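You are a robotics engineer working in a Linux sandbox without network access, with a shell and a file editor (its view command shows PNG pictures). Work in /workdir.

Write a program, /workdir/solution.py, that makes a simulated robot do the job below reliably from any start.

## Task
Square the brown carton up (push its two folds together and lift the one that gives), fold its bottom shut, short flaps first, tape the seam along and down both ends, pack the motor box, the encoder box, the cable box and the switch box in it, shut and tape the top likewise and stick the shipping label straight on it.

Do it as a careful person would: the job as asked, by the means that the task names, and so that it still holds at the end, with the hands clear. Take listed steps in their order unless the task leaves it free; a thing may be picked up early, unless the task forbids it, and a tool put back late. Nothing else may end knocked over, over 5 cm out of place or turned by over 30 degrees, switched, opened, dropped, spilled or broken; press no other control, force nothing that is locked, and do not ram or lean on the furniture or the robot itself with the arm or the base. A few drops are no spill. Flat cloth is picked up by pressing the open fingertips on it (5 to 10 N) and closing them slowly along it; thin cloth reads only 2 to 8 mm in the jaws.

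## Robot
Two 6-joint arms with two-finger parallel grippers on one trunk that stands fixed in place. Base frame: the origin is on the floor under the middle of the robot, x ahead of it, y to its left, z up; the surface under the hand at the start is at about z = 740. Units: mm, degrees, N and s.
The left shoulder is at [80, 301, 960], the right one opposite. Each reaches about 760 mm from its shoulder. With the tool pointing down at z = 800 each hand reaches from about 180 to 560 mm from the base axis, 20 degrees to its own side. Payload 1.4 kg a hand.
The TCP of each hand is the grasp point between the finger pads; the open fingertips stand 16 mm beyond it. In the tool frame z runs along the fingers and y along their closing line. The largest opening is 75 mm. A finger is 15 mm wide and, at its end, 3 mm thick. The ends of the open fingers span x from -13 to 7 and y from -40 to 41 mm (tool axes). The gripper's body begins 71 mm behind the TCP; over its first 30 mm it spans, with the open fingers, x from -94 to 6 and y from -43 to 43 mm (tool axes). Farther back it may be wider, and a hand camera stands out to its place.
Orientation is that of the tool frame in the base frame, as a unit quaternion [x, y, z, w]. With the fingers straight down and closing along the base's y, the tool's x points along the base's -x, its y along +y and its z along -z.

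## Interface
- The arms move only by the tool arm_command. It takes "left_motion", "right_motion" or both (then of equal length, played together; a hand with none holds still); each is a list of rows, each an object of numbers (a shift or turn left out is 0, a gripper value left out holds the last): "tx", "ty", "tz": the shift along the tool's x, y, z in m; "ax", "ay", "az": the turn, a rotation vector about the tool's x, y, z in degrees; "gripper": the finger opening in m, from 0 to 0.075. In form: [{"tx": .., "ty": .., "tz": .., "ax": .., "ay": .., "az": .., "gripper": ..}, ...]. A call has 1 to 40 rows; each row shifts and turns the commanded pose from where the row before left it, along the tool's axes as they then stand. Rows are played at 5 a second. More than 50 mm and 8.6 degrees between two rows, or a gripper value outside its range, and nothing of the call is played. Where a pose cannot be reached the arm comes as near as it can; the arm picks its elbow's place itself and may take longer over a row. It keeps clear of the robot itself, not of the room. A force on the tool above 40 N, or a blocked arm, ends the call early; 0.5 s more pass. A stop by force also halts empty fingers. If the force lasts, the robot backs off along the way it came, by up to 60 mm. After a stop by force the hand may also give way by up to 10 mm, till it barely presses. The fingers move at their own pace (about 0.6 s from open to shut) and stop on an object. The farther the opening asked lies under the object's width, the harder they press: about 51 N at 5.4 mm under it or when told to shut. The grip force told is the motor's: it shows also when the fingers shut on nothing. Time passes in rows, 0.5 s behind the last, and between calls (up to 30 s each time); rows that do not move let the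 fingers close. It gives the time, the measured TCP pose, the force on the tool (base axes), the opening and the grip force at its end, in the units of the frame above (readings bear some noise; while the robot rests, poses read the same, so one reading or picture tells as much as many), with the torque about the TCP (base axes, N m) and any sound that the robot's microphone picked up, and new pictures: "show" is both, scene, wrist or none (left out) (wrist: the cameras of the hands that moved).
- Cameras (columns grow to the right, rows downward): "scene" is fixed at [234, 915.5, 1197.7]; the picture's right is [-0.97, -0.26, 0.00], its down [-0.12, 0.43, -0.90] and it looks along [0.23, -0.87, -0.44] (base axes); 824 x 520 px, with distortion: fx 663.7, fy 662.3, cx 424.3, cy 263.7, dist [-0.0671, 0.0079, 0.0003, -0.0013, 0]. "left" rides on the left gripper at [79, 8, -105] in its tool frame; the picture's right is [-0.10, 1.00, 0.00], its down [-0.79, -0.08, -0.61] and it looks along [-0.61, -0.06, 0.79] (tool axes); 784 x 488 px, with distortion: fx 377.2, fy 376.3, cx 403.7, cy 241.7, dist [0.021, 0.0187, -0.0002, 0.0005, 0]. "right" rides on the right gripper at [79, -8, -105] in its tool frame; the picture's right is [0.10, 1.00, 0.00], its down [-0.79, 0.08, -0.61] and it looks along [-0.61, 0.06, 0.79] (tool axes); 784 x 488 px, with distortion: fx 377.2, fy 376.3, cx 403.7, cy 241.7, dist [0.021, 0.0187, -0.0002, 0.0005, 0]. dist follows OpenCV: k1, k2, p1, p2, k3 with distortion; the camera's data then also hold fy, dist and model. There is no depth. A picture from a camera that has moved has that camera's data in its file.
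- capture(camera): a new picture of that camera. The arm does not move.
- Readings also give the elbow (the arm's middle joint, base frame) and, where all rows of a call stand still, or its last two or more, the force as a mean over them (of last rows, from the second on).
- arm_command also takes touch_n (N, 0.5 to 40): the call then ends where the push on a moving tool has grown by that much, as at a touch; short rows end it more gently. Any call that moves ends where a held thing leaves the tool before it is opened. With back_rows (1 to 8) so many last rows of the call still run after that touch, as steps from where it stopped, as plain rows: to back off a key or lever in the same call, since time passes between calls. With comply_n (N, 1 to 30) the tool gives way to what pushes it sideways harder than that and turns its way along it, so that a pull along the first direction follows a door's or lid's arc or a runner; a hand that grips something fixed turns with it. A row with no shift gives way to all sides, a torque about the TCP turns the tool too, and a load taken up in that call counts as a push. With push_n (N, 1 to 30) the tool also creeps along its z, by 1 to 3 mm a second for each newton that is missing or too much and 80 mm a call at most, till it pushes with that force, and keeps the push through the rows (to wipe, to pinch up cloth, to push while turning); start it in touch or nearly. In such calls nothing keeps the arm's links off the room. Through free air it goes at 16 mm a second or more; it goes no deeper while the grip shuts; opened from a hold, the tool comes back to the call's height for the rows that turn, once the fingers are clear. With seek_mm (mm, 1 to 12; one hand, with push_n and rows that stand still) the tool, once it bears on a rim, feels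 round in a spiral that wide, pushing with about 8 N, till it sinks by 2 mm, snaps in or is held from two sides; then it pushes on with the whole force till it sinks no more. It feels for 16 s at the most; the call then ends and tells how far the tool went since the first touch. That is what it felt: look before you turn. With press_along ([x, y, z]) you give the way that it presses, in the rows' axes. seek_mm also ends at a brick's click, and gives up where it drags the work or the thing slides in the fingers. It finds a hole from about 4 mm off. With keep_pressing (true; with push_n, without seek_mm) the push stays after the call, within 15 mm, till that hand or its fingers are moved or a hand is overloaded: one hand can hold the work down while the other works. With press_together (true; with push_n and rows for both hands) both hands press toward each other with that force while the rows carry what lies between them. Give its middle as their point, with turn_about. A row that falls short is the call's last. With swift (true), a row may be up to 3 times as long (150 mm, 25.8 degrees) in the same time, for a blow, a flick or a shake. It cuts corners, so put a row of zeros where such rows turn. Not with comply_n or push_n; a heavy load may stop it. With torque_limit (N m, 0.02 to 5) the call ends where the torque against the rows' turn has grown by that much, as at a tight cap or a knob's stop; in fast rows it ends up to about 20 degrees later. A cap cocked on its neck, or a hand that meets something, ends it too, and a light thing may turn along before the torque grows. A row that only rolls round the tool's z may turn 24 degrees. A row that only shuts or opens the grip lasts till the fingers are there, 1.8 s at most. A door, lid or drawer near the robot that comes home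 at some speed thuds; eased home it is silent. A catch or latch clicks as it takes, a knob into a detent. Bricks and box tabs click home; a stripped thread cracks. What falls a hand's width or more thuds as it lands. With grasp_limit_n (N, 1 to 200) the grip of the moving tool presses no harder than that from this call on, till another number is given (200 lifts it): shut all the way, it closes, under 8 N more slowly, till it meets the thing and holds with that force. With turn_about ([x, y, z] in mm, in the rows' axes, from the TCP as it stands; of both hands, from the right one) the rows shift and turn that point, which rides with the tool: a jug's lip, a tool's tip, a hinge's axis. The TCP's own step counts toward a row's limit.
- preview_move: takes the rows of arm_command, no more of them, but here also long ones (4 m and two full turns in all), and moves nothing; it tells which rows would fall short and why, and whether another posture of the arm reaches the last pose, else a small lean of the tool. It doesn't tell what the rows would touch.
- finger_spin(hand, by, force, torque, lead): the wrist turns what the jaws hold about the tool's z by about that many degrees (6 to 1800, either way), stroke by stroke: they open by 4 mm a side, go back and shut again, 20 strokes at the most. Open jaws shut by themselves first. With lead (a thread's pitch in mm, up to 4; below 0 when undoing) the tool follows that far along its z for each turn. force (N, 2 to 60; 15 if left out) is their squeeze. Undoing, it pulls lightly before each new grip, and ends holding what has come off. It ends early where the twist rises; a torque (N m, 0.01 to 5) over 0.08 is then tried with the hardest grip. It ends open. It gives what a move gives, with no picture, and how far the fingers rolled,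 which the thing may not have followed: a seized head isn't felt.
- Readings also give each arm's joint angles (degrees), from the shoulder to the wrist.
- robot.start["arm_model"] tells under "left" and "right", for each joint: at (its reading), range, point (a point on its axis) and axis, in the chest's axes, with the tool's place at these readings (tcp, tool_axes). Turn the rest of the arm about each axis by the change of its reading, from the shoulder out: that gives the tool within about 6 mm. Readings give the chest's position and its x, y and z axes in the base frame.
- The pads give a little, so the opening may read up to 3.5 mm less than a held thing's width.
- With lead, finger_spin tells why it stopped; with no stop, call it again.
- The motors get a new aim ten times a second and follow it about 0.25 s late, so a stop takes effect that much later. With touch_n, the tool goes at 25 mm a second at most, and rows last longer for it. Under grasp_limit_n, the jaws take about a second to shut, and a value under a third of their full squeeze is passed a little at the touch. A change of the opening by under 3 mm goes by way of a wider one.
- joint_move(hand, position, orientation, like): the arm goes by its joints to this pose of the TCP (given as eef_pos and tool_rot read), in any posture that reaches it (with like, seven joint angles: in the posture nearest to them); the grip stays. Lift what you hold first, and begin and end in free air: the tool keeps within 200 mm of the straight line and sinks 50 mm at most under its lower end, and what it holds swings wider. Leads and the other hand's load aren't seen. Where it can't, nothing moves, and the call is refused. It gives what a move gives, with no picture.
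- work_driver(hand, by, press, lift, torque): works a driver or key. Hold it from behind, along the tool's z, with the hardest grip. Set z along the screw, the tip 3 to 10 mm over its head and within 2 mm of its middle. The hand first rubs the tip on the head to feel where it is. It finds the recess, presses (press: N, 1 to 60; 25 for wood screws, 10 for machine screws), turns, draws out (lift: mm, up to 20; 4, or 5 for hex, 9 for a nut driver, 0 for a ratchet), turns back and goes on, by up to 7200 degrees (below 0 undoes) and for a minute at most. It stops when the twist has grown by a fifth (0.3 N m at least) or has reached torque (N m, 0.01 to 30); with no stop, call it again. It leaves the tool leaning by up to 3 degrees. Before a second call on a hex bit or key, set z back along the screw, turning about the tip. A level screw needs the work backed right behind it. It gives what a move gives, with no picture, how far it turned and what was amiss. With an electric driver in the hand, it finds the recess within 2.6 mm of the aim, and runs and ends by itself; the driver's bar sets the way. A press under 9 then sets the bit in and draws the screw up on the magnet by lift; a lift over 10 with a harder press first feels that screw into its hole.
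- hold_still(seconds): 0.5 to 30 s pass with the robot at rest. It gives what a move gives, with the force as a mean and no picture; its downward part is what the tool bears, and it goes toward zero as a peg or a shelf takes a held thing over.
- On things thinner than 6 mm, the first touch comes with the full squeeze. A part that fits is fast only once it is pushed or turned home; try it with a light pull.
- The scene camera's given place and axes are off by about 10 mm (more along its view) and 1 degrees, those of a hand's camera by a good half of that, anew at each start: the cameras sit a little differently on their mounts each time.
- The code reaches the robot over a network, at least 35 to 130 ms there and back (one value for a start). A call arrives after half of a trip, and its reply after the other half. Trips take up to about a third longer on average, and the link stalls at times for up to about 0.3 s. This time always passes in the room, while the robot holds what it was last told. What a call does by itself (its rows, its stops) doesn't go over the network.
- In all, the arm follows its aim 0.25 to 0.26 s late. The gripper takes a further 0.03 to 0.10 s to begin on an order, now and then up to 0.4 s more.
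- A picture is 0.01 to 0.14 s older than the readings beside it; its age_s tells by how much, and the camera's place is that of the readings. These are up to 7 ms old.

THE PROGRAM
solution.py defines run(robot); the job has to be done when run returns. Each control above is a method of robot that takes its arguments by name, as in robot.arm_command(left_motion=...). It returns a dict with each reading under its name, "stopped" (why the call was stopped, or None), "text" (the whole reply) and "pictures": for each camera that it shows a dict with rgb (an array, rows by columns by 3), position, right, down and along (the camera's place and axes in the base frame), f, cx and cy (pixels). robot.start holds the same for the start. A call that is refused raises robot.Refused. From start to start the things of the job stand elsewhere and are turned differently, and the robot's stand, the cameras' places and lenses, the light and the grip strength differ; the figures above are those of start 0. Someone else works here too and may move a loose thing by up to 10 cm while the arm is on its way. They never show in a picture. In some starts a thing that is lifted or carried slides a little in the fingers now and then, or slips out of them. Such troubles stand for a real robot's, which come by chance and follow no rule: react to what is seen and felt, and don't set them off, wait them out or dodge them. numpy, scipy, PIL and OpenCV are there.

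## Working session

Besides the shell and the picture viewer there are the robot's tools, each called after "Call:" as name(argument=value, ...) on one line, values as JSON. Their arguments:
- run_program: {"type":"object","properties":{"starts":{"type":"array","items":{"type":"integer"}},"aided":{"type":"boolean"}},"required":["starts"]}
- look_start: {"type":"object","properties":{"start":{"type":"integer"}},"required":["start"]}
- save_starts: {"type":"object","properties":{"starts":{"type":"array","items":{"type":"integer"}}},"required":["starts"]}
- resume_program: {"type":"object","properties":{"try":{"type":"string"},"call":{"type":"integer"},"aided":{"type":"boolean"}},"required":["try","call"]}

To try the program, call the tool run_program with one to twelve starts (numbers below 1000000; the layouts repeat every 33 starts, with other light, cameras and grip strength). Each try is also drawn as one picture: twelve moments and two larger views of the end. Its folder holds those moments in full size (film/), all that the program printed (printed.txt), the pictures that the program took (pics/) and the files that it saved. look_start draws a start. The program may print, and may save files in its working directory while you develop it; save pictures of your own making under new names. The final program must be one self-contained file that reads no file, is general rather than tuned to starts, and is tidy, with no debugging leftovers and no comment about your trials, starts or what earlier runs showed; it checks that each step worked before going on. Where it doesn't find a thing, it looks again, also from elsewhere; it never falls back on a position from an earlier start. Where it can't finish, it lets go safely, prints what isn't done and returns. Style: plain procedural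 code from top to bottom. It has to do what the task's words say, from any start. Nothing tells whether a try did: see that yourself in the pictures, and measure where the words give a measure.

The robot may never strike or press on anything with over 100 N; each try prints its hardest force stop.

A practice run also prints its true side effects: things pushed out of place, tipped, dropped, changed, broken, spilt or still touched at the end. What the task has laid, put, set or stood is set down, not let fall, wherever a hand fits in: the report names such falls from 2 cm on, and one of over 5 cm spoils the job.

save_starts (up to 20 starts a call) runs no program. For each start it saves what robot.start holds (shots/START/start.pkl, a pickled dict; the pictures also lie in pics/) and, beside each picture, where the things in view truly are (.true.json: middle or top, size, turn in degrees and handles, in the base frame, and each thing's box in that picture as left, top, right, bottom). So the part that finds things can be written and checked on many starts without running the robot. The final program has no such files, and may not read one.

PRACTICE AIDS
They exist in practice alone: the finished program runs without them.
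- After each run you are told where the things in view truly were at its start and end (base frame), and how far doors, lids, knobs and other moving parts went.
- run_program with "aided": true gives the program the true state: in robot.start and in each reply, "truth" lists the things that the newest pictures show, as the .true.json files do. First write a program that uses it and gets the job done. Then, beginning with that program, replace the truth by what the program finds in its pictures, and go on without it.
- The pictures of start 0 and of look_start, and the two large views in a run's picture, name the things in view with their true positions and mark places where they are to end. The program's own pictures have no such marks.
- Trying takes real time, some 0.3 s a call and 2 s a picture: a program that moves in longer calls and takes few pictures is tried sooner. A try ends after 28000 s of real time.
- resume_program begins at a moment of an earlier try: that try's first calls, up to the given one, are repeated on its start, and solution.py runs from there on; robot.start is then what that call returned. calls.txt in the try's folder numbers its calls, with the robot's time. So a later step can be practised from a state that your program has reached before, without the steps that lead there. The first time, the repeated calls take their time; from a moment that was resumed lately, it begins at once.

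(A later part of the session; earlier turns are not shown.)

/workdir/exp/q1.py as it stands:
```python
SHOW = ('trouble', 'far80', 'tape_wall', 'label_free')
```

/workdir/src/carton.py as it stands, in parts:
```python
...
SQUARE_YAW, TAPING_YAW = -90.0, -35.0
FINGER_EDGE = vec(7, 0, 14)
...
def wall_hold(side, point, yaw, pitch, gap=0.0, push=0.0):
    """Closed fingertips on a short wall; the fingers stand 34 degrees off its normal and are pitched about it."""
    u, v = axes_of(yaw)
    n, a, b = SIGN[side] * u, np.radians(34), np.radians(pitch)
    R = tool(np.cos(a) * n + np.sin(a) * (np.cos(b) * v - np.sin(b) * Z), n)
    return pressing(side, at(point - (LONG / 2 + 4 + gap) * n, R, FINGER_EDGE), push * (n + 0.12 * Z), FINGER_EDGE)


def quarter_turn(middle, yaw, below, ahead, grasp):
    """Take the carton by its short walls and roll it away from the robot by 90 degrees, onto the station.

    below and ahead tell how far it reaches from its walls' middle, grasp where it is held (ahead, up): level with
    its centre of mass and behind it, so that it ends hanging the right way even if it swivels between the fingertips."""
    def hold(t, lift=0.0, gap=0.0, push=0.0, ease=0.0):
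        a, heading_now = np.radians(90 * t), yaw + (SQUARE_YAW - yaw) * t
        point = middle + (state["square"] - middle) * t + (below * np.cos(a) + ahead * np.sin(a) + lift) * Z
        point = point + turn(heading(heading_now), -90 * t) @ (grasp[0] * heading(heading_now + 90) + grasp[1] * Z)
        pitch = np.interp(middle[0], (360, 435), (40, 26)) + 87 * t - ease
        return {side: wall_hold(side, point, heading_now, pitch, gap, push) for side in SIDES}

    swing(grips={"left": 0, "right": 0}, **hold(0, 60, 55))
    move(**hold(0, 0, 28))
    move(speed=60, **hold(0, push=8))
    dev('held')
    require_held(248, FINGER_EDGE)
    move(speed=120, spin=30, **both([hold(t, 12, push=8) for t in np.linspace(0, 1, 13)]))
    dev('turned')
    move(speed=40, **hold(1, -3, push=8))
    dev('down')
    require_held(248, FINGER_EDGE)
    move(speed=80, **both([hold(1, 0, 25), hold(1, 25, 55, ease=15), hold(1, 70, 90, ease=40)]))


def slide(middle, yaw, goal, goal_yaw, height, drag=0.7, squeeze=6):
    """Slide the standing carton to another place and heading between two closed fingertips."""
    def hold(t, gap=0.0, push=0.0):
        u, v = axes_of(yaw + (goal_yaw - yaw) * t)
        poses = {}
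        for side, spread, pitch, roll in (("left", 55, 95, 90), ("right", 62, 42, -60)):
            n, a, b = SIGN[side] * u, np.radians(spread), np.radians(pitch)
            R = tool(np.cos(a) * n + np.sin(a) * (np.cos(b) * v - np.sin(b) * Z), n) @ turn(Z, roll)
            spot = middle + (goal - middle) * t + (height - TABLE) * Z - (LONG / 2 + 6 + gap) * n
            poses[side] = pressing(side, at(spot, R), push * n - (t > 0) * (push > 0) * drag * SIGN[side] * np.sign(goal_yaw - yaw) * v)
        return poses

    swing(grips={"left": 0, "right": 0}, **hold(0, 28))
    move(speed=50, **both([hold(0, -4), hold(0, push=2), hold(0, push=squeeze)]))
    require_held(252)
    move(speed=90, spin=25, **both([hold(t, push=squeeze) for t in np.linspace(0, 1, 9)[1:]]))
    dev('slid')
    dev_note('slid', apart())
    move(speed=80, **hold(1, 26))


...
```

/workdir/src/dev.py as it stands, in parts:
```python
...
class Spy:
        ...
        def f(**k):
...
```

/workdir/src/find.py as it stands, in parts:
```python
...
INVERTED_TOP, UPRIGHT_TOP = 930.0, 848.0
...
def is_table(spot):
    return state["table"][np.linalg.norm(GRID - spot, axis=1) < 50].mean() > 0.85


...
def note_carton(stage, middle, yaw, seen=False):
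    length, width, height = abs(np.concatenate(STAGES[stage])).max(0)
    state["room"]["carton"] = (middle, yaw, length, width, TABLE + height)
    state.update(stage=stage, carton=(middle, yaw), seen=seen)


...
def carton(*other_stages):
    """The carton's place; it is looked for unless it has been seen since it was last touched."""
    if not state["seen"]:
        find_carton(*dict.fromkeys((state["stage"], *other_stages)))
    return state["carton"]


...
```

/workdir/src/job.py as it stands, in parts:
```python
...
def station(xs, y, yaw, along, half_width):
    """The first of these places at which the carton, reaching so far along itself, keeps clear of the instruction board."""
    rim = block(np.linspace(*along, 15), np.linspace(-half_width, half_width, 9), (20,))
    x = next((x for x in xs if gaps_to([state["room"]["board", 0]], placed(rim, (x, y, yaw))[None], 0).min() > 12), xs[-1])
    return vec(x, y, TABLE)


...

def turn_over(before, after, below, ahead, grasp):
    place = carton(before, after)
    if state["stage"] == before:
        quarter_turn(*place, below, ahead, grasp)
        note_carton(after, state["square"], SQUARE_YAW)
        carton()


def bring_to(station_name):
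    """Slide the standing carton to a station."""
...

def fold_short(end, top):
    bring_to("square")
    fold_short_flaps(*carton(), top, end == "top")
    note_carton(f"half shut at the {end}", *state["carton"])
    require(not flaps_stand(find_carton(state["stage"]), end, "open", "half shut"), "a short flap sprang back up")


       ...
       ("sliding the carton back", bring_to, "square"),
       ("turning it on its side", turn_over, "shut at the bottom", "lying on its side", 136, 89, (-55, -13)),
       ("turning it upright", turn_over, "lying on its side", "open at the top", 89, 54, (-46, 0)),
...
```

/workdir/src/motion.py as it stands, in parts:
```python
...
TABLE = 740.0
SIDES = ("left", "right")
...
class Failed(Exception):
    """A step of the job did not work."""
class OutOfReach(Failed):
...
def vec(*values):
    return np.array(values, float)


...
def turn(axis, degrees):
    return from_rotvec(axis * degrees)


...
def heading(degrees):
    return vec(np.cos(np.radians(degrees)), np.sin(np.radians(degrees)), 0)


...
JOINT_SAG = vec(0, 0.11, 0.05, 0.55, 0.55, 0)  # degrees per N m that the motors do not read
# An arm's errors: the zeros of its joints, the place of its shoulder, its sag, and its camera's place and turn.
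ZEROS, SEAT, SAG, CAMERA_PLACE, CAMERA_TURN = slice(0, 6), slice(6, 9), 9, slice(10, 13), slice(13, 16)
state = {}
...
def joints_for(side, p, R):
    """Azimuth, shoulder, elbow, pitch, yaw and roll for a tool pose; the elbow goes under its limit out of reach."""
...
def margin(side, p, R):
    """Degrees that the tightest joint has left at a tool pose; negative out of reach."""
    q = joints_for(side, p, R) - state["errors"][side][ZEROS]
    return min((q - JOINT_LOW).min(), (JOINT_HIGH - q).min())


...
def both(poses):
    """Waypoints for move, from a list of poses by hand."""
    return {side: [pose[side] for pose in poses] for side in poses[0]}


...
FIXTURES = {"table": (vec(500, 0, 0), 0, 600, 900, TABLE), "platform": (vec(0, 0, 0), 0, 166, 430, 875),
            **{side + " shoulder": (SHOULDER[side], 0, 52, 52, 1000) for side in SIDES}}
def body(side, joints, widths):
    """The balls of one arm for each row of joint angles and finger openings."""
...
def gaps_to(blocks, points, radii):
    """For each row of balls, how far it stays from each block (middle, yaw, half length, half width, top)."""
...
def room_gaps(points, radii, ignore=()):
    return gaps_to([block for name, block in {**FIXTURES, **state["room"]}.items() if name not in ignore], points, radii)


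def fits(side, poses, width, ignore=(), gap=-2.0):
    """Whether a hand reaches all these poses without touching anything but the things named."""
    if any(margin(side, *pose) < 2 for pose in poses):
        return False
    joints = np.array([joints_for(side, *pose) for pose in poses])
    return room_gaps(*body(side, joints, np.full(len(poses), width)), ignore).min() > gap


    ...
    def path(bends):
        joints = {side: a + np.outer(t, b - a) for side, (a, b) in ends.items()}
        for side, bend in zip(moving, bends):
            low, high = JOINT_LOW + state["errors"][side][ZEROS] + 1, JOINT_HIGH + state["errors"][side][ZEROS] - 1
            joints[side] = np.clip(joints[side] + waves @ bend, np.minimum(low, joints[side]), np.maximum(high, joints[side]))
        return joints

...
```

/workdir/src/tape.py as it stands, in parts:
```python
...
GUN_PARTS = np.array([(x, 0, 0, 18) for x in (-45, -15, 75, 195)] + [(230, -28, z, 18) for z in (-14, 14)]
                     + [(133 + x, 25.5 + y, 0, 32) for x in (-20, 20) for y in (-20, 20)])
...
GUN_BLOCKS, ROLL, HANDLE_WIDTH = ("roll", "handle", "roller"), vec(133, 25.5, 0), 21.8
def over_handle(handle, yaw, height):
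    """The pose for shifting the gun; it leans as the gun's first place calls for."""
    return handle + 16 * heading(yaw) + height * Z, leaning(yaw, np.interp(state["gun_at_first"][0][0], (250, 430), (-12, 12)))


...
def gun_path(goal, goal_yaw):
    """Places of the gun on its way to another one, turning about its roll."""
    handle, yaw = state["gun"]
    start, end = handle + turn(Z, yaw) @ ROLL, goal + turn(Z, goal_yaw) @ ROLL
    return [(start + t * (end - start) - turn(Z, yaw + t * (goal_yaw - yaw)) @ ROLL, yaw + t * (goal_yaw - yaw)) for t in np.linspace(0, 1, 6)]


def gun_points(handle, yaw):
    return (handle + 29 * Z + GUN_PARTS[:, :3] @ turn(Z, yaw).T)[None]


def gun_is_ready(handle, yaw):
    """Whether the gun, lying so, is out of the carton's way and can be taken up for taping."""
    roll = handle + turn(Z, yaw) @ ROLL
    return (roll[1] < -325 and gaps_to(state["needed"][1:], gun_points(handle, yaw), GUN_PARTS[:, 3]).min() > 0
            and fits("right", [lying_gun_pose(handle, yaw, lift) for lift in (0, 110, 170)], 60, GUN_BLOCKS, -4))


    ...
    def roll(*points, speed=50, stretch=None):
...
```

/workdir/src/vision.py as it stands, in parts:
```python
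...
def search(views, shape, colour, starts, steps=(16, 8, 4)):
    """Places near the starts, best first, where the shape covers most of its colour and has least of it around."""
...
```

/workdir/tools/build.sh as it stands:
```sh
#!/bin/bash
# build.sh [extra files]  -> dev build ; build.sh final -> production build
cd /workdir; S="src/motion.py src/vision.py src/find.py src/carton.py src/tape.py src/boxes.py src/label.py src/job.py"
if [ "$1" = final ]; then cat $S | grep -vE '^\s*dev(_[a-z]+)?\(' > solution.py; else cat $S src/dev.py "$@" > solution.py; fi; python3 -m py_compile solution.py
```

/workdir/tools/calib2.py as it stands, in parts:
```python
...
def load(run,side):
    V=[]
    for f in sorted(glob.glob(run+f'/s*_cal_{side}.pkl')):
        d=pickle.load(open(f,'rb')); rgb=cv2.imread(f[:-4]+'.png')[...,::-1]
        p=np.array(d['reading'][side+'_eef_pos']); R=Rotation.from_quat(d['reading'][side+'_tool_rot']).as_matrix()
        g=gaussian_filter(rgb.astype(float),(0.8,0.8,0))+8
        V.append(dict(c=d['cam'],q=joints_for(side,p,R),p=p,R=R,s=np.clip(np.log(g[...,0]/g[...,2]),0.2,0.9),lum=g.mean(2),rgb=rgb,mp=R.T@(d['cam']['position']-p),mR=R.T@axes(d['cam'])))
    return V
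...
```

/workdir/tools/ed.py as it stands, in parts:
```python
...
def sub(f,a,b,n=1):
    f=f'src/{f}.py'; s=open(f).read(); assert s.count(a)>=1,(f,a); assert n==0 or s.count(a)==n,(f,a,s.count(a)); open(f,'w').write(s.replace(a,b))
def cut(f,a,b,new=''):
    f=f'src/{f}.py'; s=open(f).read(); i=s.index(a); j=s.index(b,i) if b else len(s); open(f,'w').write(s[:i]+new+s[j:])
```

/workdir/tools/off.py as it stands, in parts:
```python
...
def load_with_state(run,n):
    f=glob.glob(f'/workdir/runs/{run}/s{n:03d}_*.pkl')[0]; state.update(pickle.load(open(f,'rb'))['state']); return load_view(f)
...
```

```bash
cd /workdir; cat tools/ed.py; cat tools/dry.py | head -80; cat src/dev.py | sed -n 1,132p | cut -c1-220
```

```text
import os; os.chdir('/workdir')
def sub(f,a,b,n=1):
    f=f'src/{f}.py'; s=open(f).read(); assert s.count(a)>=1,(f,a); assert n==0 or s.count(a)==n,(f,a,s.count(a)); open(f,'w').write(s.replace(a,b))
def cut(f,a,b,new=''):
    f=f'src/{f}.py'; s=open(f).read(); i=s.index(a); j=s.index(b,i) if b else len(s); open(f,'w').write(s[:i]+new+s[j:])
"""dry run of the whole job with a fake robot and perfect perception: dry.py layout... """
import sys,pickle,numpy as np,os,json,glob,time
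os.chdir('/tmp')
src=''.join(l for f in 'motion vision find carton tape boxes label job'.split() for l in open(f'/workdir/src/{f}.py') if not __import__('re').match(r'\s*dev(_[a-z]+)?\(',l))
G=globals(); exec(src,G); np.set_printoptions(precision=0,suppress=True)
class Fake:
    Refused=KeyError
    def __init__(s):
        s.start=pickle.load(open('/workdir/shots/4/start.pkl','rb')); s.r=dict(s.start); s.t=0
        s.P={d:(np.array(s.r[d+'_eef_pos']),Rotation.from_quat(s.r[d+'_tool_rot']).as_matrix()) for d in SIDES}
    def out(s):
        for d in SIDES:
            p,R=s.P[d]; q=joints_for(d,p,R); sg=SIGN[d]
            s.r.update({d+'_eef_pos':list(p),d+'_tool_rot':list(Rotation.from_matrix(R).as_quat()),d+'_joint angles':[-sg*q[0],q[1],0,q[2],q[3],90+sg*q[4],-sg*q[5]]})
        s.r.update(time=round(s.t,1),stopped=None,text='',heard='rip'); return dict(s.r)
    def arm_command(s,**k):
        n=0
        for d in SIDES:
            for r in k.get(d+'_motion',[]):
                p,R=s.P[d]; t=np.array([r['tx'],r['ty'],r['tz']])*1000; a=np.array([r['ax'],r['ay'],r['az']])
                if np.linalg.norm(t)>50 or np.linalg.norm(a)>8.6: print('ROW TOO LONG',d,t,a,p)
                s.P[d]=(p+R@t,R@from_rotvec(a))
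                if 'gripper' in r: s.r[d+'_gripper_width']=r['gripper']*1000
            n=max(n,len(k.get(d+'_motion',[])))
        s.t+=n*0.2+0.6; return s.out()
    def joint_move(s,**k): return s.out()
    def hold_still(s,seconds): s.t+=seconds; return s.out()
BOARD=pickle.load(open('/tmp/board.pkl','rb'))
GUNS={17:(240,-400,10),1:(285,-430,10),3:(240,-345,10),25:(245,-335,10),31:(262,-433,10),28:(255,-484,10),11:(305,-339,10),13:(355,-489,10),32:(305,-389,10),20:(400,-484,10),22:(426,-432,10),30:(415,-467,10),21:(309,-346,10),19:(283,-410,10),18:(326,-419,10),0:(349,-349,14),4:(305,-389,10),6:(456,-343,7),8:(305,-439,10),10:(312,-291,13),23:(342,-458,13),27:(312,-416,5)}
_require=require
def require(c,t):
    if any(k in t for k in('reach','path','room')): _require(c,t)
def survey():
    T={}
    for f in glob.glob(f'/workdir/shots/{L}/**/*.true.json',recursive=True):
        for t in json.load(open(f))['things']: T[t['name']]=t
    P=lambda n:(vec(*T[n].get('centre',T[n].get('top'))[:2],TABLE),T[n]['yaw'])
    state.update(size=dict(BOX_SIZE),packed=[],room={})
    c,yaw=P('brown carton') if 'brown carton' in T else (vec(350,25,TABLE),-90); m=c+85*heading(yaw); note_carton('flat',m,yaw)
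    for n in BOX_SIZE: note_box(n,*P(n))
    note_label(*P('shipping label')); l=state['label'][0]
    g=GUNS.get(L,(l[0]-330,min(l[1]-35,m[1]-345),10)); note_gun(vec(g[0],g[1],TABLE),g[2])
    b=BOARD[L]; foot,by=(vec(b[0],b[1],TABLE)-96.5*heading(b[2]+90),b[2]) if L not in(6,14,15,16,17,21) else (vec(575 if L==17 else m[0]+290,m[1],TABLE),-90)
    for k in range(6): front=44*k*np.tan(BOARD_LEAN); state['room']['board',k]=(foot+(193+front)/2*heading(by+90),by,210,(193-front)/2,TABLE+44*(k+1))
    if 'white dish' in T: d=P('white dish')[0]; state['room'].update(dish=(d,0,60,60,TABLE+22),ball=(d,0,33,33,TABLE+70))
    state['table']=(GRID[:,0]>min(m[0]-180,min(P(n)[0][0] for n in BOX_SIZE)-60))&(abs(GRID[:,1]-m[1])<620)
def snapshot(side): state['robot'].t+=0.1; PICS[0]+=1; return None
def find_carton(*stages,sides=SIDES): carton_views(sides); note_carton(stages[0],*state['carton'],seen=True)
def find(what,side,targets,distance,place_in):
    t=targets[0]; look_from(**{side:view_pose(side,t,distance,bearing(t-SHOULDER[side]),62)})
    m,y=state['gun'] if what=='tape gun' else state['label'] if what=='label' else state['room'][what][:2]; return vec(*m[:2],y)
def locate(views,shape,colour,starts,*a): return np.mean(starts,0)
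def coverage(v,shape,*a): return 0 if shape is LABEL_ON_FEEDER else 1
def require_still_there(*a): pass
def grasp_gun(hover,near,at_handle): swing(right=hover,grips={'right':64}); move(right=[near,at_handle]); grip(right=21); state['gun_touched']=True
def flaps_stand(*a): return False
def apart(*a): return 390
class Heard(str):
    def __contains__(s,x): return True
def holds_box(): return state['box'] is not None
_sb,_db,_sg,_play,_fp=set_box_down,drag_box,shift_gun,play,free_path
def set_box_down(n,m,*a): EV.append(f'{n[0]}>{m[:2]}'); _sb(n,m,*a)
def drag_box(n,g,*a): EV.append(f"{n[0]}~{g[:2]}r{a[0]}"); _db(n,g,*a)
def shift_gun(g,y): EV.append(f'G{g[:2]}{y}'); _sg(g,y)
def caller():
    fr=sys._getframe(2)
    while fr.f_code.co_name in('play','move','swing','grip','rest','look_from'): fr=fr.f_back
    return fr.f_code.co_name
def play(paths,*a,**k):
    for side,path in paths.items():
        m=min(margin(side,*p) for p in path)
        if m<-1: LOW[caller()+side[0].upper()]=min(LOW.get(caller()+side[0].upper(),0),round(m))
    return _play(paths,*a,**k)
def free_path(ends,widths,moving):
    t=time.process_time(); j=_fp(ends,widths,moving); g=gaps_along(j,widths,moving); t=time.process_time()-t
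    N=['arms']+[s[0]+':'+str(n) for s in moving for n in {**FIXTURES,**state['room']}]
    gm=np.where([n[2:]=='carton' for n in N],99,g.min(0))
    if gm.min()<3 or t>4: LOW['plan '+caller()]=f'{gm.min():.0f} {N[gm.argmin()]} {t:.0f}s'
    return j
JOB[0]=('s',survey)


# ---------------------------------------------------------------- DEV ONLY
import json, pickle, time, sys, glob, traceback
np.set_printoptions(precision=1, suppress=True, linewidth=200)
_log = open('log.txt', 'a', buffering=1)
_n = [0]
SHOW = ('trouble', 'near90', 'far80', 'tape_over', 'tape_wall', 'label_free'); QUIET = True; STOP_AFTER = 99; FIRST = [0]; STEP = [0]; SKIP = ()
def log(*a):
    print(*a, file=_log)
def _keep(): return {a: b for a, b in state.items() if a not in ('robot', 'reading')}
class Spy:
    def __init__(s, r):
        s.r = r; s.start = r.start; s.Refused = r.Refused; s.n = 0; s.last = 0; s.truth = r.start.get('truth'); s.t0 = time.time()
    def __getattr__(s, name):
        def f(**k):
            r = getattr(s.r, name)(**k); s.n += 1
            if 'truth' in r: s.truth = r['truth']
            if name != 'capture':
                s.last = s.n
                why = r.get('stopped') or 'out of reach' in r['text']
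                with open('states.pkl', 'ab') as fh:
                    pickle.dump((s.n, r['time'], r['left_eef_pos'], r['right_eef_pos'], _keep(), [x for x in SIDES if why and x + '_motion' in k], STEP[0], False), fh)
                fr = sys._getframe(1)
                while fr.f_code.co_name in ('order', 'play', 'move', 'swing', 'grip', 'wait', 'rest'): fr = fr.f_back
                t = f"#{s.n} t={r['time']} {fr.f_code.co_name}"
                for side in SIDES:
                    if side + '_motion' in k or name != 'arm_command':
                        state['reading'] = r; p = measured(side)[0]; e = p - state['aim'][side][0]
                        t += f" {side[0].upper()}{p} e{e} F{np.array(r[side+'_wrist_force'])} w{r[side+'_gripper_width']}"
                extra = [l for l in r['text'].split('\n') if not l.startswith(('left_', 'right_', 'time', 'chest', 'left joints', 'right joints'))]
                log(t, ' ; '.join(extra))
            return r
        return f
_tag = ['']
_picture = picture
def picture(c):
    pic = _picture(c); _n[0] += 1
    name = f's{_n[0]:03d}_{_tag[0]}_{c}'
    cv2.imwrite(name + '.png', pic['rgb'][..., ::-1])
    d = {k: v for k, v in pic.items() if k != 'rgb'}
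    pickle.dump({'cam': d, 'truth': state['robot'].truth, 'state': _keep(), 'reading': {k: v for k, v in state['reading'].items() if k not in ('pictures', 'text', 'truth')}}, open(name + '.pkl', 'wb'))
    log('snap', name, 'call', state['robot'].n)
    return pic
_snapshot = snapshot
def snapshot(side):
    fr = sys._getframe(1)
    while fr.f_code.co_name in ('<listcomp>', 'look_from', 'find', 'carton_views'): fr = fr.f_back
    _tag[0] = fr.f_code.co_name.replace('_', '').replace('requirestillthere', 'still'); return _snapshot(side)
def snap(*cams, tag=''):
    _tag[0] = tag.replace('_', ''); return [picture(c) for c in cams]
def truth(name=None):
    T = {t['name']: t for t in state['robot'].truth or []}
    return T if name is None else T.get(name)
def carton_log(keys=('left wall', 'flap')):
    o = []
    for n, t in sorted(truth().items()):
        if n == 'brown carton': o.append(f"c{t.get('centre')} yaw{t['yaw']} tilt{t.get('tilt')}")
        elif 'now' in t and any(k in n for k in keys): o.append(f"{''.join(w[:2] for w in n.split()[2:] if w != 'flap')}={t['now']:.0f}")
    log('   TRUE', ' '.join(o))
def dev(tag, cams=('scene',)):
    if SHOW is None or tag in SHOW:
        snap(*cams, tag=tag); carton_log()
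        if 'label' in tag: label_log()
def label_log():
    t = truth('shipping label'); log('   TRUE label', t and {k: v for k, v in t.items() if k not in ('box', 'name', 'size')})
def dev_label(place):
    log('   LABEL', place, 'carton', state['carton']); label_log()
def dev_note(*a): log('   NOTE', *[np.round(x, 2) if isinstance(x, (float, np.ndarray)) else x for x in a])
def dev_fit(what, place, spread, fitting, n):
    log('   FIT', what, np.round(place, 1), 'sd', np.round(spread[:3], 2), f'share {fitting:.2f} views {n}')
def dev_roll(point, m, yaw, top):
    u, v = axes_of(yaw); r = tip('right', ROLLER) - m
    log('      ROLL', np.array(point), f's {-r@u:.0f} z {r[2]+TABLE-top:.0f} v {r@v:.0f}')
def dev_gun():
    g = truth('red tape gun'); log('   GUN', state['gun'][0][:2], round(state['gun'][1], 1), 'true', g and (g['handles'][0], g['yaw'], g['tilt']))
def dev_carton(views):
    m, yaw = state['carton']; t = truth('brown carton'); st = state['stage']; e = ''
    if t:
        ty = wrap(t['yaw'] - yaw, 180) + yaw; u, v = axes_of(ty); c = vec(*t['centre'][:2], TABLE)
        w = truth('brown carton left wall') or truth('brown carton right wall') or {'now': 90}; a = np.radians(w['now'])
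        c = c + 85 * np.cos(a) * u + (87 * np.sin(a) * v if 'bottom' in st else -87 * np.sin(a) * v if 'top' in st else 0)
        e = f'err u {(m-c)@u:.1f} v {(m-c)@v:.1f} yaw {yaw-ty:.1f}'
    log('   CARTON', st, m[:2], round(yaw, 1), e); carton_log()
_note_box = note_box
def note_box(name, middle, yaw):
    _note_box(name, middle, yaw); t = truth(name)
    log('   BOX', name, middle[:2], round(yaw), 'true', t and (t['centre'], t['yaw'], t['tilt']))
_play = play
def play(paths, grips=None, grip_at=0.0, **options):
    for side, path in paths.items():
        m = [margin(side, *pose) for pose in path]
        if min(m) < 0.5:
            k = int(np.argmin(m)); log('   LOW MARGIN', side, round(min(m), 1), path[k][0], joints_for(side, *path[k]))
    return _play(paths, grips, grip_at, **options)
_fp = free_path
def free_path(ends, widths, moving):
    t = time.process_time(); j = _fp(ends, widths, moving); g = gaps_along(j, widths, moving); t = time.process_time() - t
    N = ['arms'] + [s[0] + ':' + str(n) for s in moving for n in {**FIXTURES, **state['room']}]; w = lambda r: f'{r.min():.0f} {N[r.argmin()]}'
    if t > 1.5 or g.min() < 8: log(f'   PLAN {sys._getframe(2).f_code.co_name} {t:.1f}s gap {w(g.min(0))} ends {w(g[0])}, {w(g[-1])}')
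    return j
_begin = begin
def begin(robot):
    r = robot.start
    if r['time'] < 0.5: return _begin(Spy(robot))
    state.update(robot=Spy(robot), reading=r)
    for f in sorted(glob.glob('/workdir/runs/*/states.pkl'), reverse=True):
        C = []
        with open(f, 'rb') as fh:
            while True:
                try: n, t, lp, rp, keep, lost, step, boundary = pickle.load(fh)
                except Exception: break
                e = np.abs(np.r_[lp, rp] - np.r_[r['left_eef_pos'], r['right_eef_pos']]).max()
                if abs(t - r["time"]) < 25 and e < 4.0: C.append((abs(t - r['time']) + 5 * e - boundary, t, keep, lost, n, step))
        if C:
            _, t, keep, lost, n, step = min(C, key=lambda c: c[0])
            state.update(dict(heard='', tried=[], jumbled=False, jammed=False, gun_touched=True, planned_for=keep.get('carton')), **keep); state['robot'].n = state['robot'].last = n; FIRST[0] = step; state['seen'] = Fals
            for side in lost: resync(side)
            log('resumed', f, n, 'step', step); return
    raise RuntimeError('NO STATE FOUND')
_k = [-1]
_let_go = let_go
def let_go():
    log('   TROUBLE', repr(sys.exc_info()[1]), [f'{f.name}:{f.lineno}' for f in traceback.extract_tb(sys.exc_info()[2])][1:7]); dev('trouble'); _let_go()
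_persist = persist
def persist(step, *a):
    _k[0] += 1; k = STEP[0] = _k[0]
    if k < FIRST[0] or k > STOP_AFTER or k in SKIP: return True
    r = state['reading']; s = state['robot']
    log(f'STEP {k} {JOB[k][0]} | call {s.last} t={r["time"]} rt={time.time()-s.t0:.0f} cpu={time.process_time():.0f}')
    with open('states.pkl', 'ab') as fh: pickle.dump((s.last, r['time'], r['left_eef_pos'], r['right_eef_pos'], _keep(), [], k, True), fh)
    return _persist(step, *a)
```

```bash
cd /workdir; cat > /tmp/e1.py <<'EOF'
exec(open('/workdir/tools/ed.py').read())
cut('carton','def quarter_turn(','def slide(','''def quarter_turn(middle, yaw, below, ahead, grasp, beyond):
    """Take the carton by its short walls and roll it away from the robot by 90 degrees, onto the station.

    below and ahead tell how far it reaches from its walls' middle, grasp where it is held (ahead, up): level with
    its centre of mass and behind it, so that it ends hanging the right way even if it swivels between the fingertips.
    One that swivels too far comes down on its far edge: it is put down beyond the station and drawn back."""
    def hold(t, lift=0.0, gap=0.0, push=0.0, ease=0.0, out=0.0):
        a, heading_now = np.radians(90 * t), yaw + (SQUARE_YAW - yaw) * t
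        point = middle + (state["square"] + out * X - middle) * t + (below * np.cos(a) + ahead * np.sin(a) + lift) * Z
        point = point + turn(heading(heading_now), -90 * t) @ (grasp[0] * heading(heading_now + 90) + grasp[1] * Z)
        pitch = np.interp(middle[0], (360, 435), (40, 26)) + 87 * t - ease
        return {side: wall_hold(side, point, heading_now, pitch, gap, push) for side in SIDES}

    swing(grips={"left": 0, "right": 0}, **hold(0, 60, 55))
    move(**hold(0, 0, 28))
    move(speed=60, **hold(0, push=8))
    dev('held')
    require_held(248, FINGER_EDGE)
    move(speed=120, spin=30, **both([hold(t, 12, push=8, out=beyond) for t in np.linspace(0, 1, 13)]))
    dev('turned')
    move(speed=40, **both([hold(1, 2, push=8, out=beyond / 2), hold(1, -3, push=8)]))
    dev('down')
    require_held(248, FINGER_EDGE)
    move(speed=80, **both([hold(1, 0, 25), hold(1, 25, 55, ease=15), hold(1, 70, 90, ease=40)]))


''')
sub('job','def turn_over(before, after, below, ahead, grasp):','def turn_over(before, after, below, ahead, grasp, beyond=0):')
sub('job','quarter_turn(*place, below, ahead, grasp)','quarter_turn(*place, below, ahead, grasp, beyond)')
sub('job','136, 89, (-55, -13))','136, 89, (-55, -13), 44)')
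EOF
python3 /tmp/e1.py; tools/build.sh exp/q1.py; cat > /tmp/t9.py <<'EOF'
exec(open('/workdir/tools/off.py').read())
np.set_printoptions(precision=0,suppress=True)
v=load_with_state('098_start2',55)
rec=[]
def swing(grips=None,**g):
    for s,p in g.items(): rec.append((s,margin(s,*p),fitgap(s,p)))
def move(speed=0,spin=0,grips=None,**g):
    for s,w in g.items():
        for p in (w if isinstance(w,list) else [w]): rec.append((s,margin(s,*p),fitgap(s,p)))
def fitgap(s,p): return gaps_to([FIXTURES[k] for k in FIXTURES if 'shoulder' not in k],*body(s,joints_for(s,*p)[None],np.zeros(1))).min()
def check_reach(*a): pass
def require_held(*a,**k): pass
def dev(*a): pass
def dev_note(*a): pass
def apart(*a): return 0
def rep(f,*a):
    rec.clear(); f(*a); return ' '.join(f"{s[0]}{min(m for t,m,g in rec if t==s):4.0f}/{min(g for t,m,g in rec if t==s):3.0f}" for s in SIDES)
for sq in (400,435):
  state['square']=vec(sq,20,740); print('station',sq)
  for x in range(310,501,20):
    m=vec(x,20,740)
    print(x,'| t1',rep(quarter_turn,m,-90,89,136,(-45,0),0),'| t2',rep(quarter_turn,m,-90,136,89,(-55,-13),44),'| t3',rep(quarter_turn,m,-90,89,54,(-46,0),0),'| s812',rep(slide,m,-90,state['square'],-90,812),'| s890',rep(slide,m,-90,state['square'],-90,890))
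EOF
python3 /tmp/t9.py
```

```text
station 400
310 | t1 l  -1/ -4 r -21/-10 | t2 l  -4/ 13 r  -8/ 11 | t3 l  -1/ -5 r -22/-11 | s812 l  47/ 55 r   2/-29 | s890 l  33/114 r  12/ 20
330 | t1 l   3/ 12 r -10/ -2 | t2 l  -0/ 27 r  -1/ 21 | t3 l   3/ 12 r -10/ -3 | s812 l  48/ 67 r   6/-10 | s890 l  33/125 r  15/ 23
350 | t1 l   3/ 23 r  -1/ 10 | t2 l   4/ 40 r   4/ 34 | t3 l   7/ 22 r  -2/  9 | s812 l  48/ 67 r  10/ 10 | s890 l  33/138 r  18/ 34
370 | t1 l   5/ 33 r   2/ 23 | t2 l   8/ 51 r   8/ 39 | t3 l  11/ 32 r   2/ 22 | s812 l  48/ 67 r  15/ 29 | s890 l  33/145 r  22/ 48
390 | t1 l   8/ 38 r   2/ 34 | t2 l  11/ 54 r  11/ 44 | t3 l  11/ 38 r   2/ 33 | s812 l  48/ 67 r  19/ 48 | s890 l  33/145 r  26/ 64
410 | t1 l   8/ 37 r   2/ 37 | t2 l  15/ 60 r   9/ 52 | t3 l   8/ 37 r   1/ 37 | s812 l  46/ 67 r  22/ 58 | s890 l  32/145 r  28/ 73
430 | t1 l   6/ 37 r   1/ 37 | t2 l  13/ 68 r   7/ 63 | t3 l   6/ 37 r   1/ 37 | s812 l  43/ 67 r  22/ 58 | s890 l  29/145 r  28/ 73
450 | t1 l   9/ 37 r   4/ 37 | t2 l  15/ 71 r  10/ 71 | t3 l   8/ 37 r   4/ 37 | s812 l  40/ 67 r  22/ 58 | s890 l  26/145 r  28/ 73
470 | t1 l  13/ 37 r   9/ 37 | t2 l  19/ 71 r  14/ 71 | t3 l  13/ 37 r   9/ 37 | s812 l  36/ 67 r  22/ 58 | s890 l  22/144 r  28/ 73
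490 | t1 l  16/ 37 r  13/ 37 | t2 l  21/ 71 r  18/ 71 | t3 l  17/ 37 r  13/ 37 | s812 l  32/ 67 r  22/ 58 | s890 l  18/136 r  28/ 73
station 435
310 | t1 l  -2/ -4 r -21/-10 | t2 l  -4/ 13 r  -8/ 11 | t3 l  -1/ -5 r -22/-11 | s812 l  43/ 55 r   2/-29 | s890 l  28/114 r  12/ 20
330 | t1 l  -2/ 12 r -10/ -2 | t2 l  -1/ 27 r  -1/ 21 | t3 l   3/ 12 r -10/ -3 | s812 l  43/ 67 r   6/-10 | s890 l  28/125 r  15/ 23
350 | t1 l  -2/ 23 r  -1/ 10 | t2 l  -1/ 40 r   4/ 34 | t3 l   7/ 22 r  -2/  9 | s812 l  43/ 67 r  10/ 10 | s890 l  28/138 r  18/ 34
370 | t1 l  -0/ 33 r   2/ 23 | t2 l   1/ 51 r   6/ 39 | t3 l  11/ 32 r   2/ 22 | s812 l  43/ 67 r  15/ 29 | s890 l  28/145 r  22/ 48
390 | t1 l   3/ 38 r   2/ 34 | t2 l   6/ 54 r  11/ 44 | t3 l  11/ 38 r   2/ 33 | s812 l  43/ 67 r  19/ 48 | s890 l  28/145 r  26/ 64
410 | t1 l   7/ 37 r   2/ 37 | t2 l  10/ 60 r   9/ 52 | t3 l   8/ 37 r   1/ 37 | s812 l  43/ 67 r  24/ 67 | s890 l  28/145 r  30/ 82
430 | t1 l   6/ 37 r   1/ 37 | t2 l  13/ 68 r   7/ 63 | t3 l   6/ 37 r   1/ 37 | s812 l  43/ 67 r  29/ 68 | s890 l  28/145 r  34/ 99
450 | t1 l   9/ 37 r   4/ 37 | t2 l  15/ 71 r  10/ 71 | t3 l   8/ 37 r   4/ 37 | s812 l  40/ 67 r  30/ 68 | s890 l  26/145 r  35/103
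470 | t1 l  12/ 37 r   9/ 37 | t2 l  16/ 71 r  14/ 71 | t3 l  13/ 37 r   9/ 37 | s812 l  36/ 67 r  30/ 68 | s890 l  22/144 r  35/103
490 | t1 l  12/ 37 r  13/ 37 | t2 l  16/ 71 r  18/ 71 | t3 l  17/ 37 r  13/ 37 | s812 l  32/ 67 r  30/ 68 | s890 l  18/136 r  35/103
```

```bash
cd /workdir; grep -h "CARTON a tube" runs/09*/log.txt | cut -c1-50; cat > /tmp/t10.py <<'EOF'
exec(open('/workdir/tools/off.py').read())
np.set_printoptions(precision=0,suppress=True)
fs=sorted(glob.glob('/workdir/runs/098_start16/s*.pkl')); print([os.path.basename(f) for f in fs[-8:]])
v=load_with_state('098_start16',int(os.path.basename(fs[-1])[1:4]))
for k,b in state['room'].items(): print(k,b[0][:2],round(b[1]),b[2:])
print(state['gun'],state['square'],state['carton'])
handle,yaw=state['gun']; roll=handle+turn(Z,yaw)@ROLL; print('roll',roll)
least = min(room_gaps(gun_points(handle, yaw), GUN_PARTS[:, 3], ("table", *GUN_BLOCKS)).min() - 1, 10); print(least)
for dy in (0,-15,-30,-50,-70):
  for angle in range(42,71,4):
    s=''
    for dx in range(-100,101,20):
        spot = vec(roll[0] + dx, min(roll[1], -338) + dy, TABLE); goal = spot - turn(Z, angle) @ ROLL
        a=is_table(spot - 40 * heading(angle))
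        b=all(gaps_to(state["needed"][1:], gun_points(goal + 8 * way * Y, angle + 3 * way), GUN_PARTS[:, 3]).min() > 0 for way in(-1,1))
        c=all(gun_is_ready(goal + 8 * way * Y, angle + 3 * way) for way in (-1, 1))
        d=all(room_gaps(gun_points(*place), GUN_PARTS[:, 3], ("table", *GUN_BLOCKS)).min() > least for place in gun_path(goal,angle))
        e=all(fits("right", [over_handle(*place, height) for height in (26, 130)], 66, GUN_BLOCKS, -4) for place in gun_path(goal, angle))
        s+=' '+''.join('.' if x else n for x,n in zip((a,b,c,d,e),'TNRGF'))
    print(dy,angle,s)
T=state['table'].reshape(-1,140) if state['table'].size%140==0 else None
cv2.imwrite('/tmp/a.png',cv2.resize(T.astype('uint8')*255,None,fx=5,fy=5,interpolation=0))
EOF
python3 /tmp/t10.py
```

```text
   CARTON a tube [403.6  47.1] -91.5 err u 0.8 v -
   CARTON a tube [393.6  37. ] -84.5 err u -0.7 v 
   CARTON a tube [439.6  36.4] -90.1 err u 3.6 v -
   CARTON a tube [438.1  24.8] -85.9 err u 1.3 v -
   CARTON a tube [440.6  37.3] -89.9 err u 3.7 v 0
   CARTON a tube [393.6  45.1] -87.0 err u -0.2 v 
['s028_trouble_scene.pkl', 's029_findgun_right.pkl', 's030_trouble_scene.pkl', 's031_findgun_right.pkl', 's032_trouble_scene.pkl', 's033_findgun_right.pkl', 's034_trouble_scene.pkl', 'states.pkl']Traceback (most recent call last):
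  File "/tmp/t10.py", line 4, in <module>
    v=load_with_state('098_start16',int(os.path.basename(fs[-1])[1:4]))
                                    ~~~^^^^^^^^^^^^^^^^^^^^^^^^^^^^^^^
ValueError: invalid literal for int() with base 10: 'tat'
```

```bash
cd /workdir; sed -i "s/v=load_with_state.*/v=load_with_state('098_start16',33)/" /tmp/t10.py; python3 /tmp/t10.py
```

```text
['s028_trouble_scene.pkl', 's029_findgun_right.pkl', 's030_trouble_scene.pkl', 's031_findgun_right.pkl', 's032_trouble_scene.pkl', 's033_findgun_right.pkl', 's034_trouble_scene.pkl', 'states.pkl']
carton [433.  34.] -84 (np.float64(206.0), np.float64(135.5), np.float64(751.0))
motor box [394. 360.] 20 (50.0, 27.5, 780.0)
encoder box [649. 480.] 117 (37.5, 25.0, 775.0)
cable box [636. 321.] 5 (42.5, 26.0, 768.0)
switch box [747. 452.] -70 (35.0, 22.5, 770.0)
roll [ 477. -291.] 11 (50, 50, 798.0)
handle [ 361. -339.] 11 (72, 12, 787.0)
roller [ 560. -319.] 11 (38, 28, 795.0)
feeder [ 672. -306.] -95 (60, 72, 815.0)
('board', 0) [828.  84.] -89 (210, np.float64(96.5), 784.0)
('board', 1) [839.  84.] -89 (210, np.float64(85.29044011112256), 828.0)
('board', 2) [850.  84.] -89 (210, np.float64(74.08088022224513), 872.0)
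('board', 3) [862.  84.] -89 (210, np.float64(62.8713203333677), 916.0)
('board', 4) [873.  84.] -89 (210, np.float64(51.66176044449027), 960.0)
('board', 5) [884.  84.] -89 (210, np.float64(40.45220055561283), 1004.0)
dish [438. 512.] 0 (60, 60, 762.0)
ball [438. 512.] 0 (33, 33, 810.0)
(array([ 351., -341.,  740.]), np.float64(10.837980559241304)) [400.  20. 740.] (array([433.,  34., 740.]), np.float64(-84.16283388567727))
roll [ 477. -291.  740.]
-2.5641748803093947
0 42  TNR.. TNR.. TNR.. TNR.. TNR.. TNRG. .NRG. ...G. ..RG. ..RG. ..RG.
0 46  TNR.. TNR.. TNR.. TNR.. TNR.. TNRG. .NRG. ...G. ...G. ...G. ...G.
0 50  TNR.. TNR.. TNR.. TNR.. TNR.. TNRG. .NRG. ...G. ...G. ...G. ...G.
0 54  TNR.. TNR.. TNR.. TNR.. TNR.. TNRG. .NRG. ...G. ...G. ...G. ...G.
0 58  TNR.. TNR.. TNR.. TNR.. TNR.. TNRG. .NRG. ...G. ...G. ...G. ...G.
0 62  TNR.. TNR.. TNR.. TNR.. TNR.. TNRG. .NRG. ...G. ...G. ...G. ..RGF
0 66  TNR.. TNR.. TNR.. TNR.. TNR.. TNRG. .NRG. ...G. ...G. ..RG. ..RGF
0 70  TNR.. TNR.. TNR.. TNR.. TNR.. TNRG. .NRG. ...G. ..RG. ..RG. ..RGF
-15 42  TNR.. TNR.. TNR.. TNR.. TNR.. TNRG. T..G. ...G. ...G. ..RG. ..RG.
-15 46  TNR.. TNR.. TNR.. TNR.. TNR.. TNRG. T..G. ...G. ...G. ...G. ...G.
-15 50  TNR.. TNR.. TNR.. TNR.. TNR.. TNRG. TNRG. ...G. ...G. ...G. ...G.
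-15 54  TNR.. TNR.. TNR.. TNR.. TNR.. TNRG. TNRG. ...G. ...G. ...G. ...G.
-15 58  TNR.. TNR.. TNR.. TNR.. TNR.. TNRG. TNRG. ...G. ...G. ...G. ..RG.
-15 62  TNR.. TNR.. TNR.. TNR.. TNR.. TNRG. TNRG. ...G. ...G. ...G. ..RGF
-15 66  TNR.. TNR.. TNR.. TNR.. TNR.. TNRG. TNRG. ...G. ...G. ..RG. ..RGF
-15 70  TNR.. TNR.. TNR.. TNR.. TNR.. TNRG. TNRG. ...G. ..RG. ..RG. ..RGF
-30 42  TNR.. TNR.. TNR.. TNR.. TNR.. T..G. T..G. T..G. ...G. ...G. ...G.
-30 46  TNR.. TNR.. TNR.. TNR.. TNR.. T..G. T..G. T..G. ...G. ...G. ...G.
-30 50  TNR.. TNR.. TNR.. TNR.. TNR.. T..G. T..G. T..G. ...G. ...G. ...G.
-30 54  TNR.. T.... T.... T.... T.... T..G. T..G. T..G. ...G. ...G. ...G.
-30 58  TNR.. T.... T.... T.... T.... T..G. T..G. T..G. ...G. ...G. ..RGF
-30 62  TNR.. TNR.. TNR.. T.... T.... T..G. T..G. T..G. T..G. ..RG. ..RGF
-30 66  TNR.. TNR.. TNR.. T.... T.... T..G. T..G. T..G. T.RG. ..RG. ..RGF
-30 70  TNR.. TNR.. TNR.. TNR.. T.... T..G. T..G. T.RG. T.RG. ..RGF ..RGF
-50 42  T.... T.... T.... T.... T.... T..G. T..G. T..G. T..G. T..G. T..G.
-50 46  T.... T.... T.... T.... T.... T..G. T..G. T..G. T..G. T..G. T..G.
-50 50  T.... T.... T.... T.... T.... T..G. T..G. T..G. T..G. T..G. T..G.
-50 54  T.... T.... T.... T.... T.... T..G. T..G. T..G. T..G. T..G. T.RGF
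-50 58  T.... T.... T.... T.... T.... T..G. T..G. T..G. T..G. T.RG. T.RGF
-50 62  TNR.. T.... T.... T.... T.... T..G. T..G. T..G. T.RG. T.RG. T.RGF
-50 66  TNR.. TNR.. T.... T.... T.... T..G. T..G. T.RG. T.RG. T.RGF T.RGF
-50 70  TNR.. TNR.. T.... T.... T.... T..G. T..G. T.RG. T.RG. T.RGF T.RGF
-70 42  T.... T.... T.... T.... T.... T..G. T..G. T..G. T..G. T..G. T..G.
-70 46  T.... T.... T.... T.... T.... T..G. T..G. T..G. T..G. T..G. T..G.
-70 50  T.... T.... T.... T.... T.... T..G. T..G. T..G. T..G. T..G. T.RGF
-70 54  T.... T.... T.... T.... T.... T..G. T..G. T..G. T..G. T.RG. T.RGF
-70 58  T.... T.... T.... T.... T.... T..G. T..G. T..G. T..G. T.RG. T.RGF
-70 62  T.... T.... T.... T.... T.... T..G. T..G. T..G. T.RG. T.RGF T.RGF
-70 66  T.... T.... T.... T.... T.... T..G. T..G. T.RG. T.RG. T.RGF T.RGF
-70 70  T.... T.... T.... T.... T.... T..G. T.RG. T.RG. T.RG. T.RGF T.RGF
```

```bash
cd /workdir; python3 - <<'EOF'
import cv2,numpy as np
a=cv2.imread('/tmp/a.png'); b=cv2.imread('runs/098_start16/s028_trouble_scene.png'); c=cv2.imread('runs/098_start16/s029_findgun_right.png')
a=cv2.resize(a,(700,370)); b=cv2.resize(b,(700,442)); c=cv2.resize(c,(700,442))
cv2.imwrite('/tmp/a.png',np.vstack([np.hstack([a,a*0]),np.hstack([b,c])]))
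EOF
```

```text
(no output)
```

View /tmp/a.png

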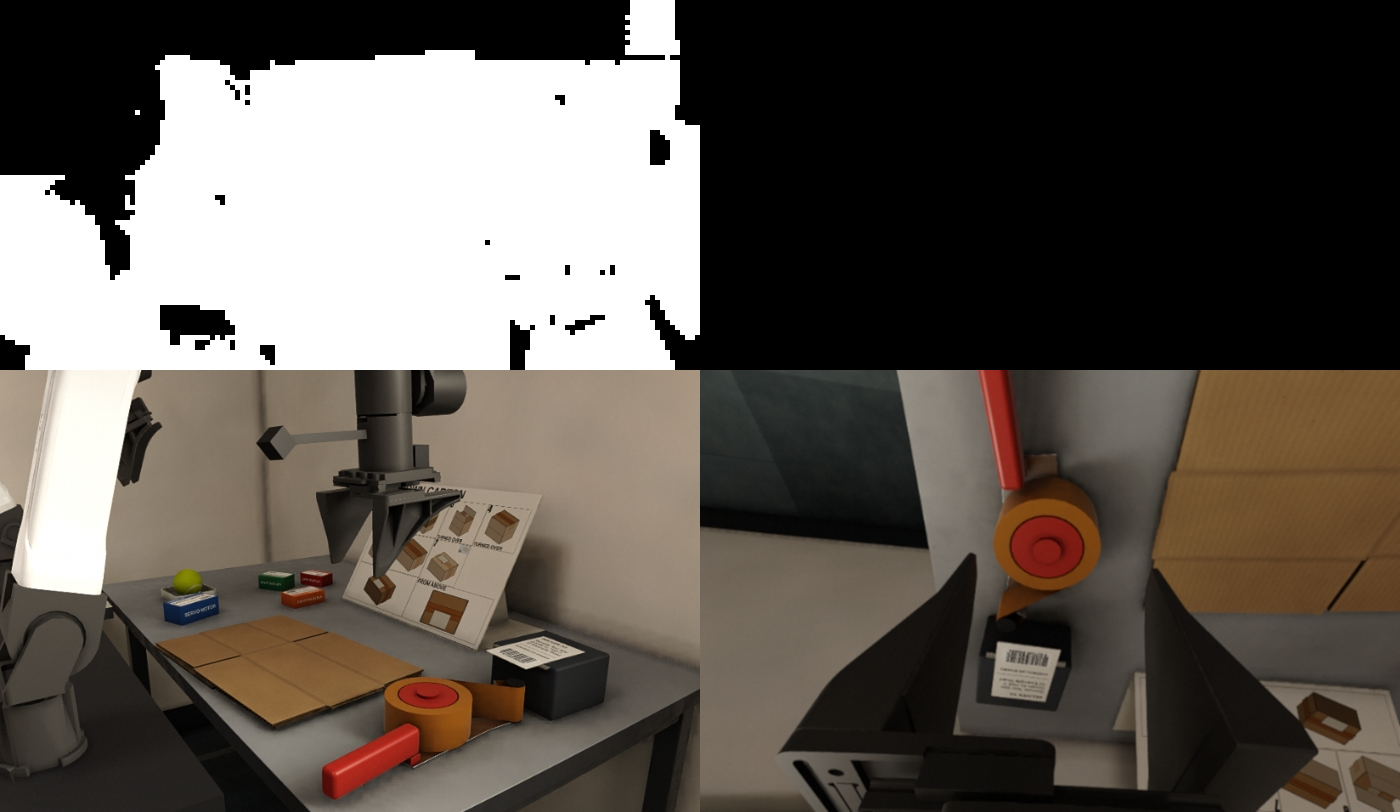

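```bash
cd /workdir; cat > /tmp/t11.py <<'EOF'
import pickle,glob,re,numpy as np,os
out={}
for f in sorted(glob.glob('/workdir/runs/0[5-9]*/states.pkl')):
    L=int(re.search(r'start(\d+)',f).group(1))%33
    with open(f,'rb') as fh:
        while True:
            try: r=pickle.load(fh)
            except Exception: break
            if 'table' in r[4] and len(r)>6 and r[6]==1 and r[7]:
                out[L]=(f,r[4]); break
for L,(f,s) in sorted(out.items()):
    T=s['table'].reshape(-1,140); x=int((s['gun'][0][0]+100-160)/10); row=T[x]
    i=int((s['gun'][0][1]+30+700)/10); 
    while i>0 and row[i-1]: i-=1
    print(L,f.split('/')[3],'gun',s['gun'][0][:2].round(),round(s['gun'][1]),'label',s['label'][0][:2].round(),'carton',s['carton'][0][:2].round(),'edge',i*10-700,'board',s['room']['board',0][0][:2].round())
EOF
python3 /tmp/t11.py; sed -n 80,120p tools/dry.py; cat tools/dryall.sh; df -h /workdir | tail -1
```

```text
0 091_start0 gun [ 346. -349.] 15 label [ 701. -354.] carton [439.  66.] edge -470 board [758.  91.]
2 098_start2 gun [ 358. -330.] 9 label [ 693. -266.] carton [423.  38.] edge -430 board [851.  56.]
4 086_start4 gun [ 300. -391.] 10 label [ 618. -337.] carton [428.  19.] edge -420 board [799.  19.]
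6 094_start6 gun [ 454. -347.] 7 label [ 796. -334.] carton [494. -34.] edge -480 board [795.  88.]
13 094_start13 gun [ 352. -495.] 11 label [ 676. -437.] carton [479. -81.] edge -520 board [853. -80.]
16 098_start16 gun [ 352. -342.] 10 label [ 658. -305.] carton [433.  34.] edge -390 board [828.  84.]
23 092_start23 gun [ 342. -461.] 15 label [ 663. -385.] carton [ 406. -142.] edge -480 board [746. -54.]
JOB[0]=('s',survey)
for L in map(int,sys.argv[1:]):
    EV=[]; LOW={}; PICS=[0]; f=Fake(); begin(f); t=time.process_time(); res='ok'
    for name,step,*a in JOB:
        try: step(*a)
        except Failed as e: res=f'FAIL {name}: {e}'; break
    print(L,res,f't={f.t:.0f} pics {PICS[0]} cpu {time.process_time()-t:.0f}',state['square'][0],state['top'][0],*EV,LOW,flush=True)
cd /workdir; (timeout 550 python3 tools/dry.py $(seq 0 2 32) > /tmp/d0.txt 2>&1 &) ; timeout 550 python3 tools/dry.py $(seq 1 2 31) > /tmp/d1.txt 2>&1; while pgrep -f tools/dry.py >/dev/null; do sleep 1; done; cat /tmp/d0.txt /tmp/d1.txt | sort -n | sed 's/\.0 / /g; s/\. / /g; s/\.\]/]/g' | cut -c1-300
/dev/vda        252G  4.3G   77G   6% /
```

```bash
cd /workdir; cat > /tmp/e2.py <<'EOF'
exec(open('/workdir/tools/ed.py').read())
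cut('job','def turn_over(','def fold_short(','''def bring_to(station_name, slack=1.0):
    """Slide the carton to a station, held a little under its top."""
    goal, goal_yaw = state[station_name], SQUARE_YAW if station_name == "square" else TAPING_YAW
    off, turned = slack * (vec(25, 6) if station_name == "square" else vec(14, 3.5))
    height = (UPRIGHT_TOP if state["stage"].endswith("top") else INVERTED_TOP) - 38
    for _ in range(4):
        middle, yaw = carton()
        if np.linalg.norm(middle - goal) < off and abs(yaw - goal_yaw) < turned:
            return
        slide(middle, yaw, goal, goal_yaw, height, *((1.5, 9) if state["packed"] else (0.7, 6)))
        note_carton(state["stage"], goal, goal_yaw)
    raise Failed("the carton does not go where it is pushed")


def turn_over(before, after, below, ahead, grasp, beyond=0):
    carton(before, after)
    if state["stage"] == before:
        bring_to("square", slack=1.45)
        quarter_turn(*state["carton"], below, ahead, grasp, beyond)
        note_carton(after, state["square"], SQUARE_YAW)
        carton()


''')
EOF
python3 /tmp/e2.py; cat exp/q1.py; echo "STOP_AFTER = 0" > exp/s0.py; tools/build.sh exp/s0.py
```

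```text
SHOW = ('trouble', 'far80', 'tape_wall', 'label_free')
```

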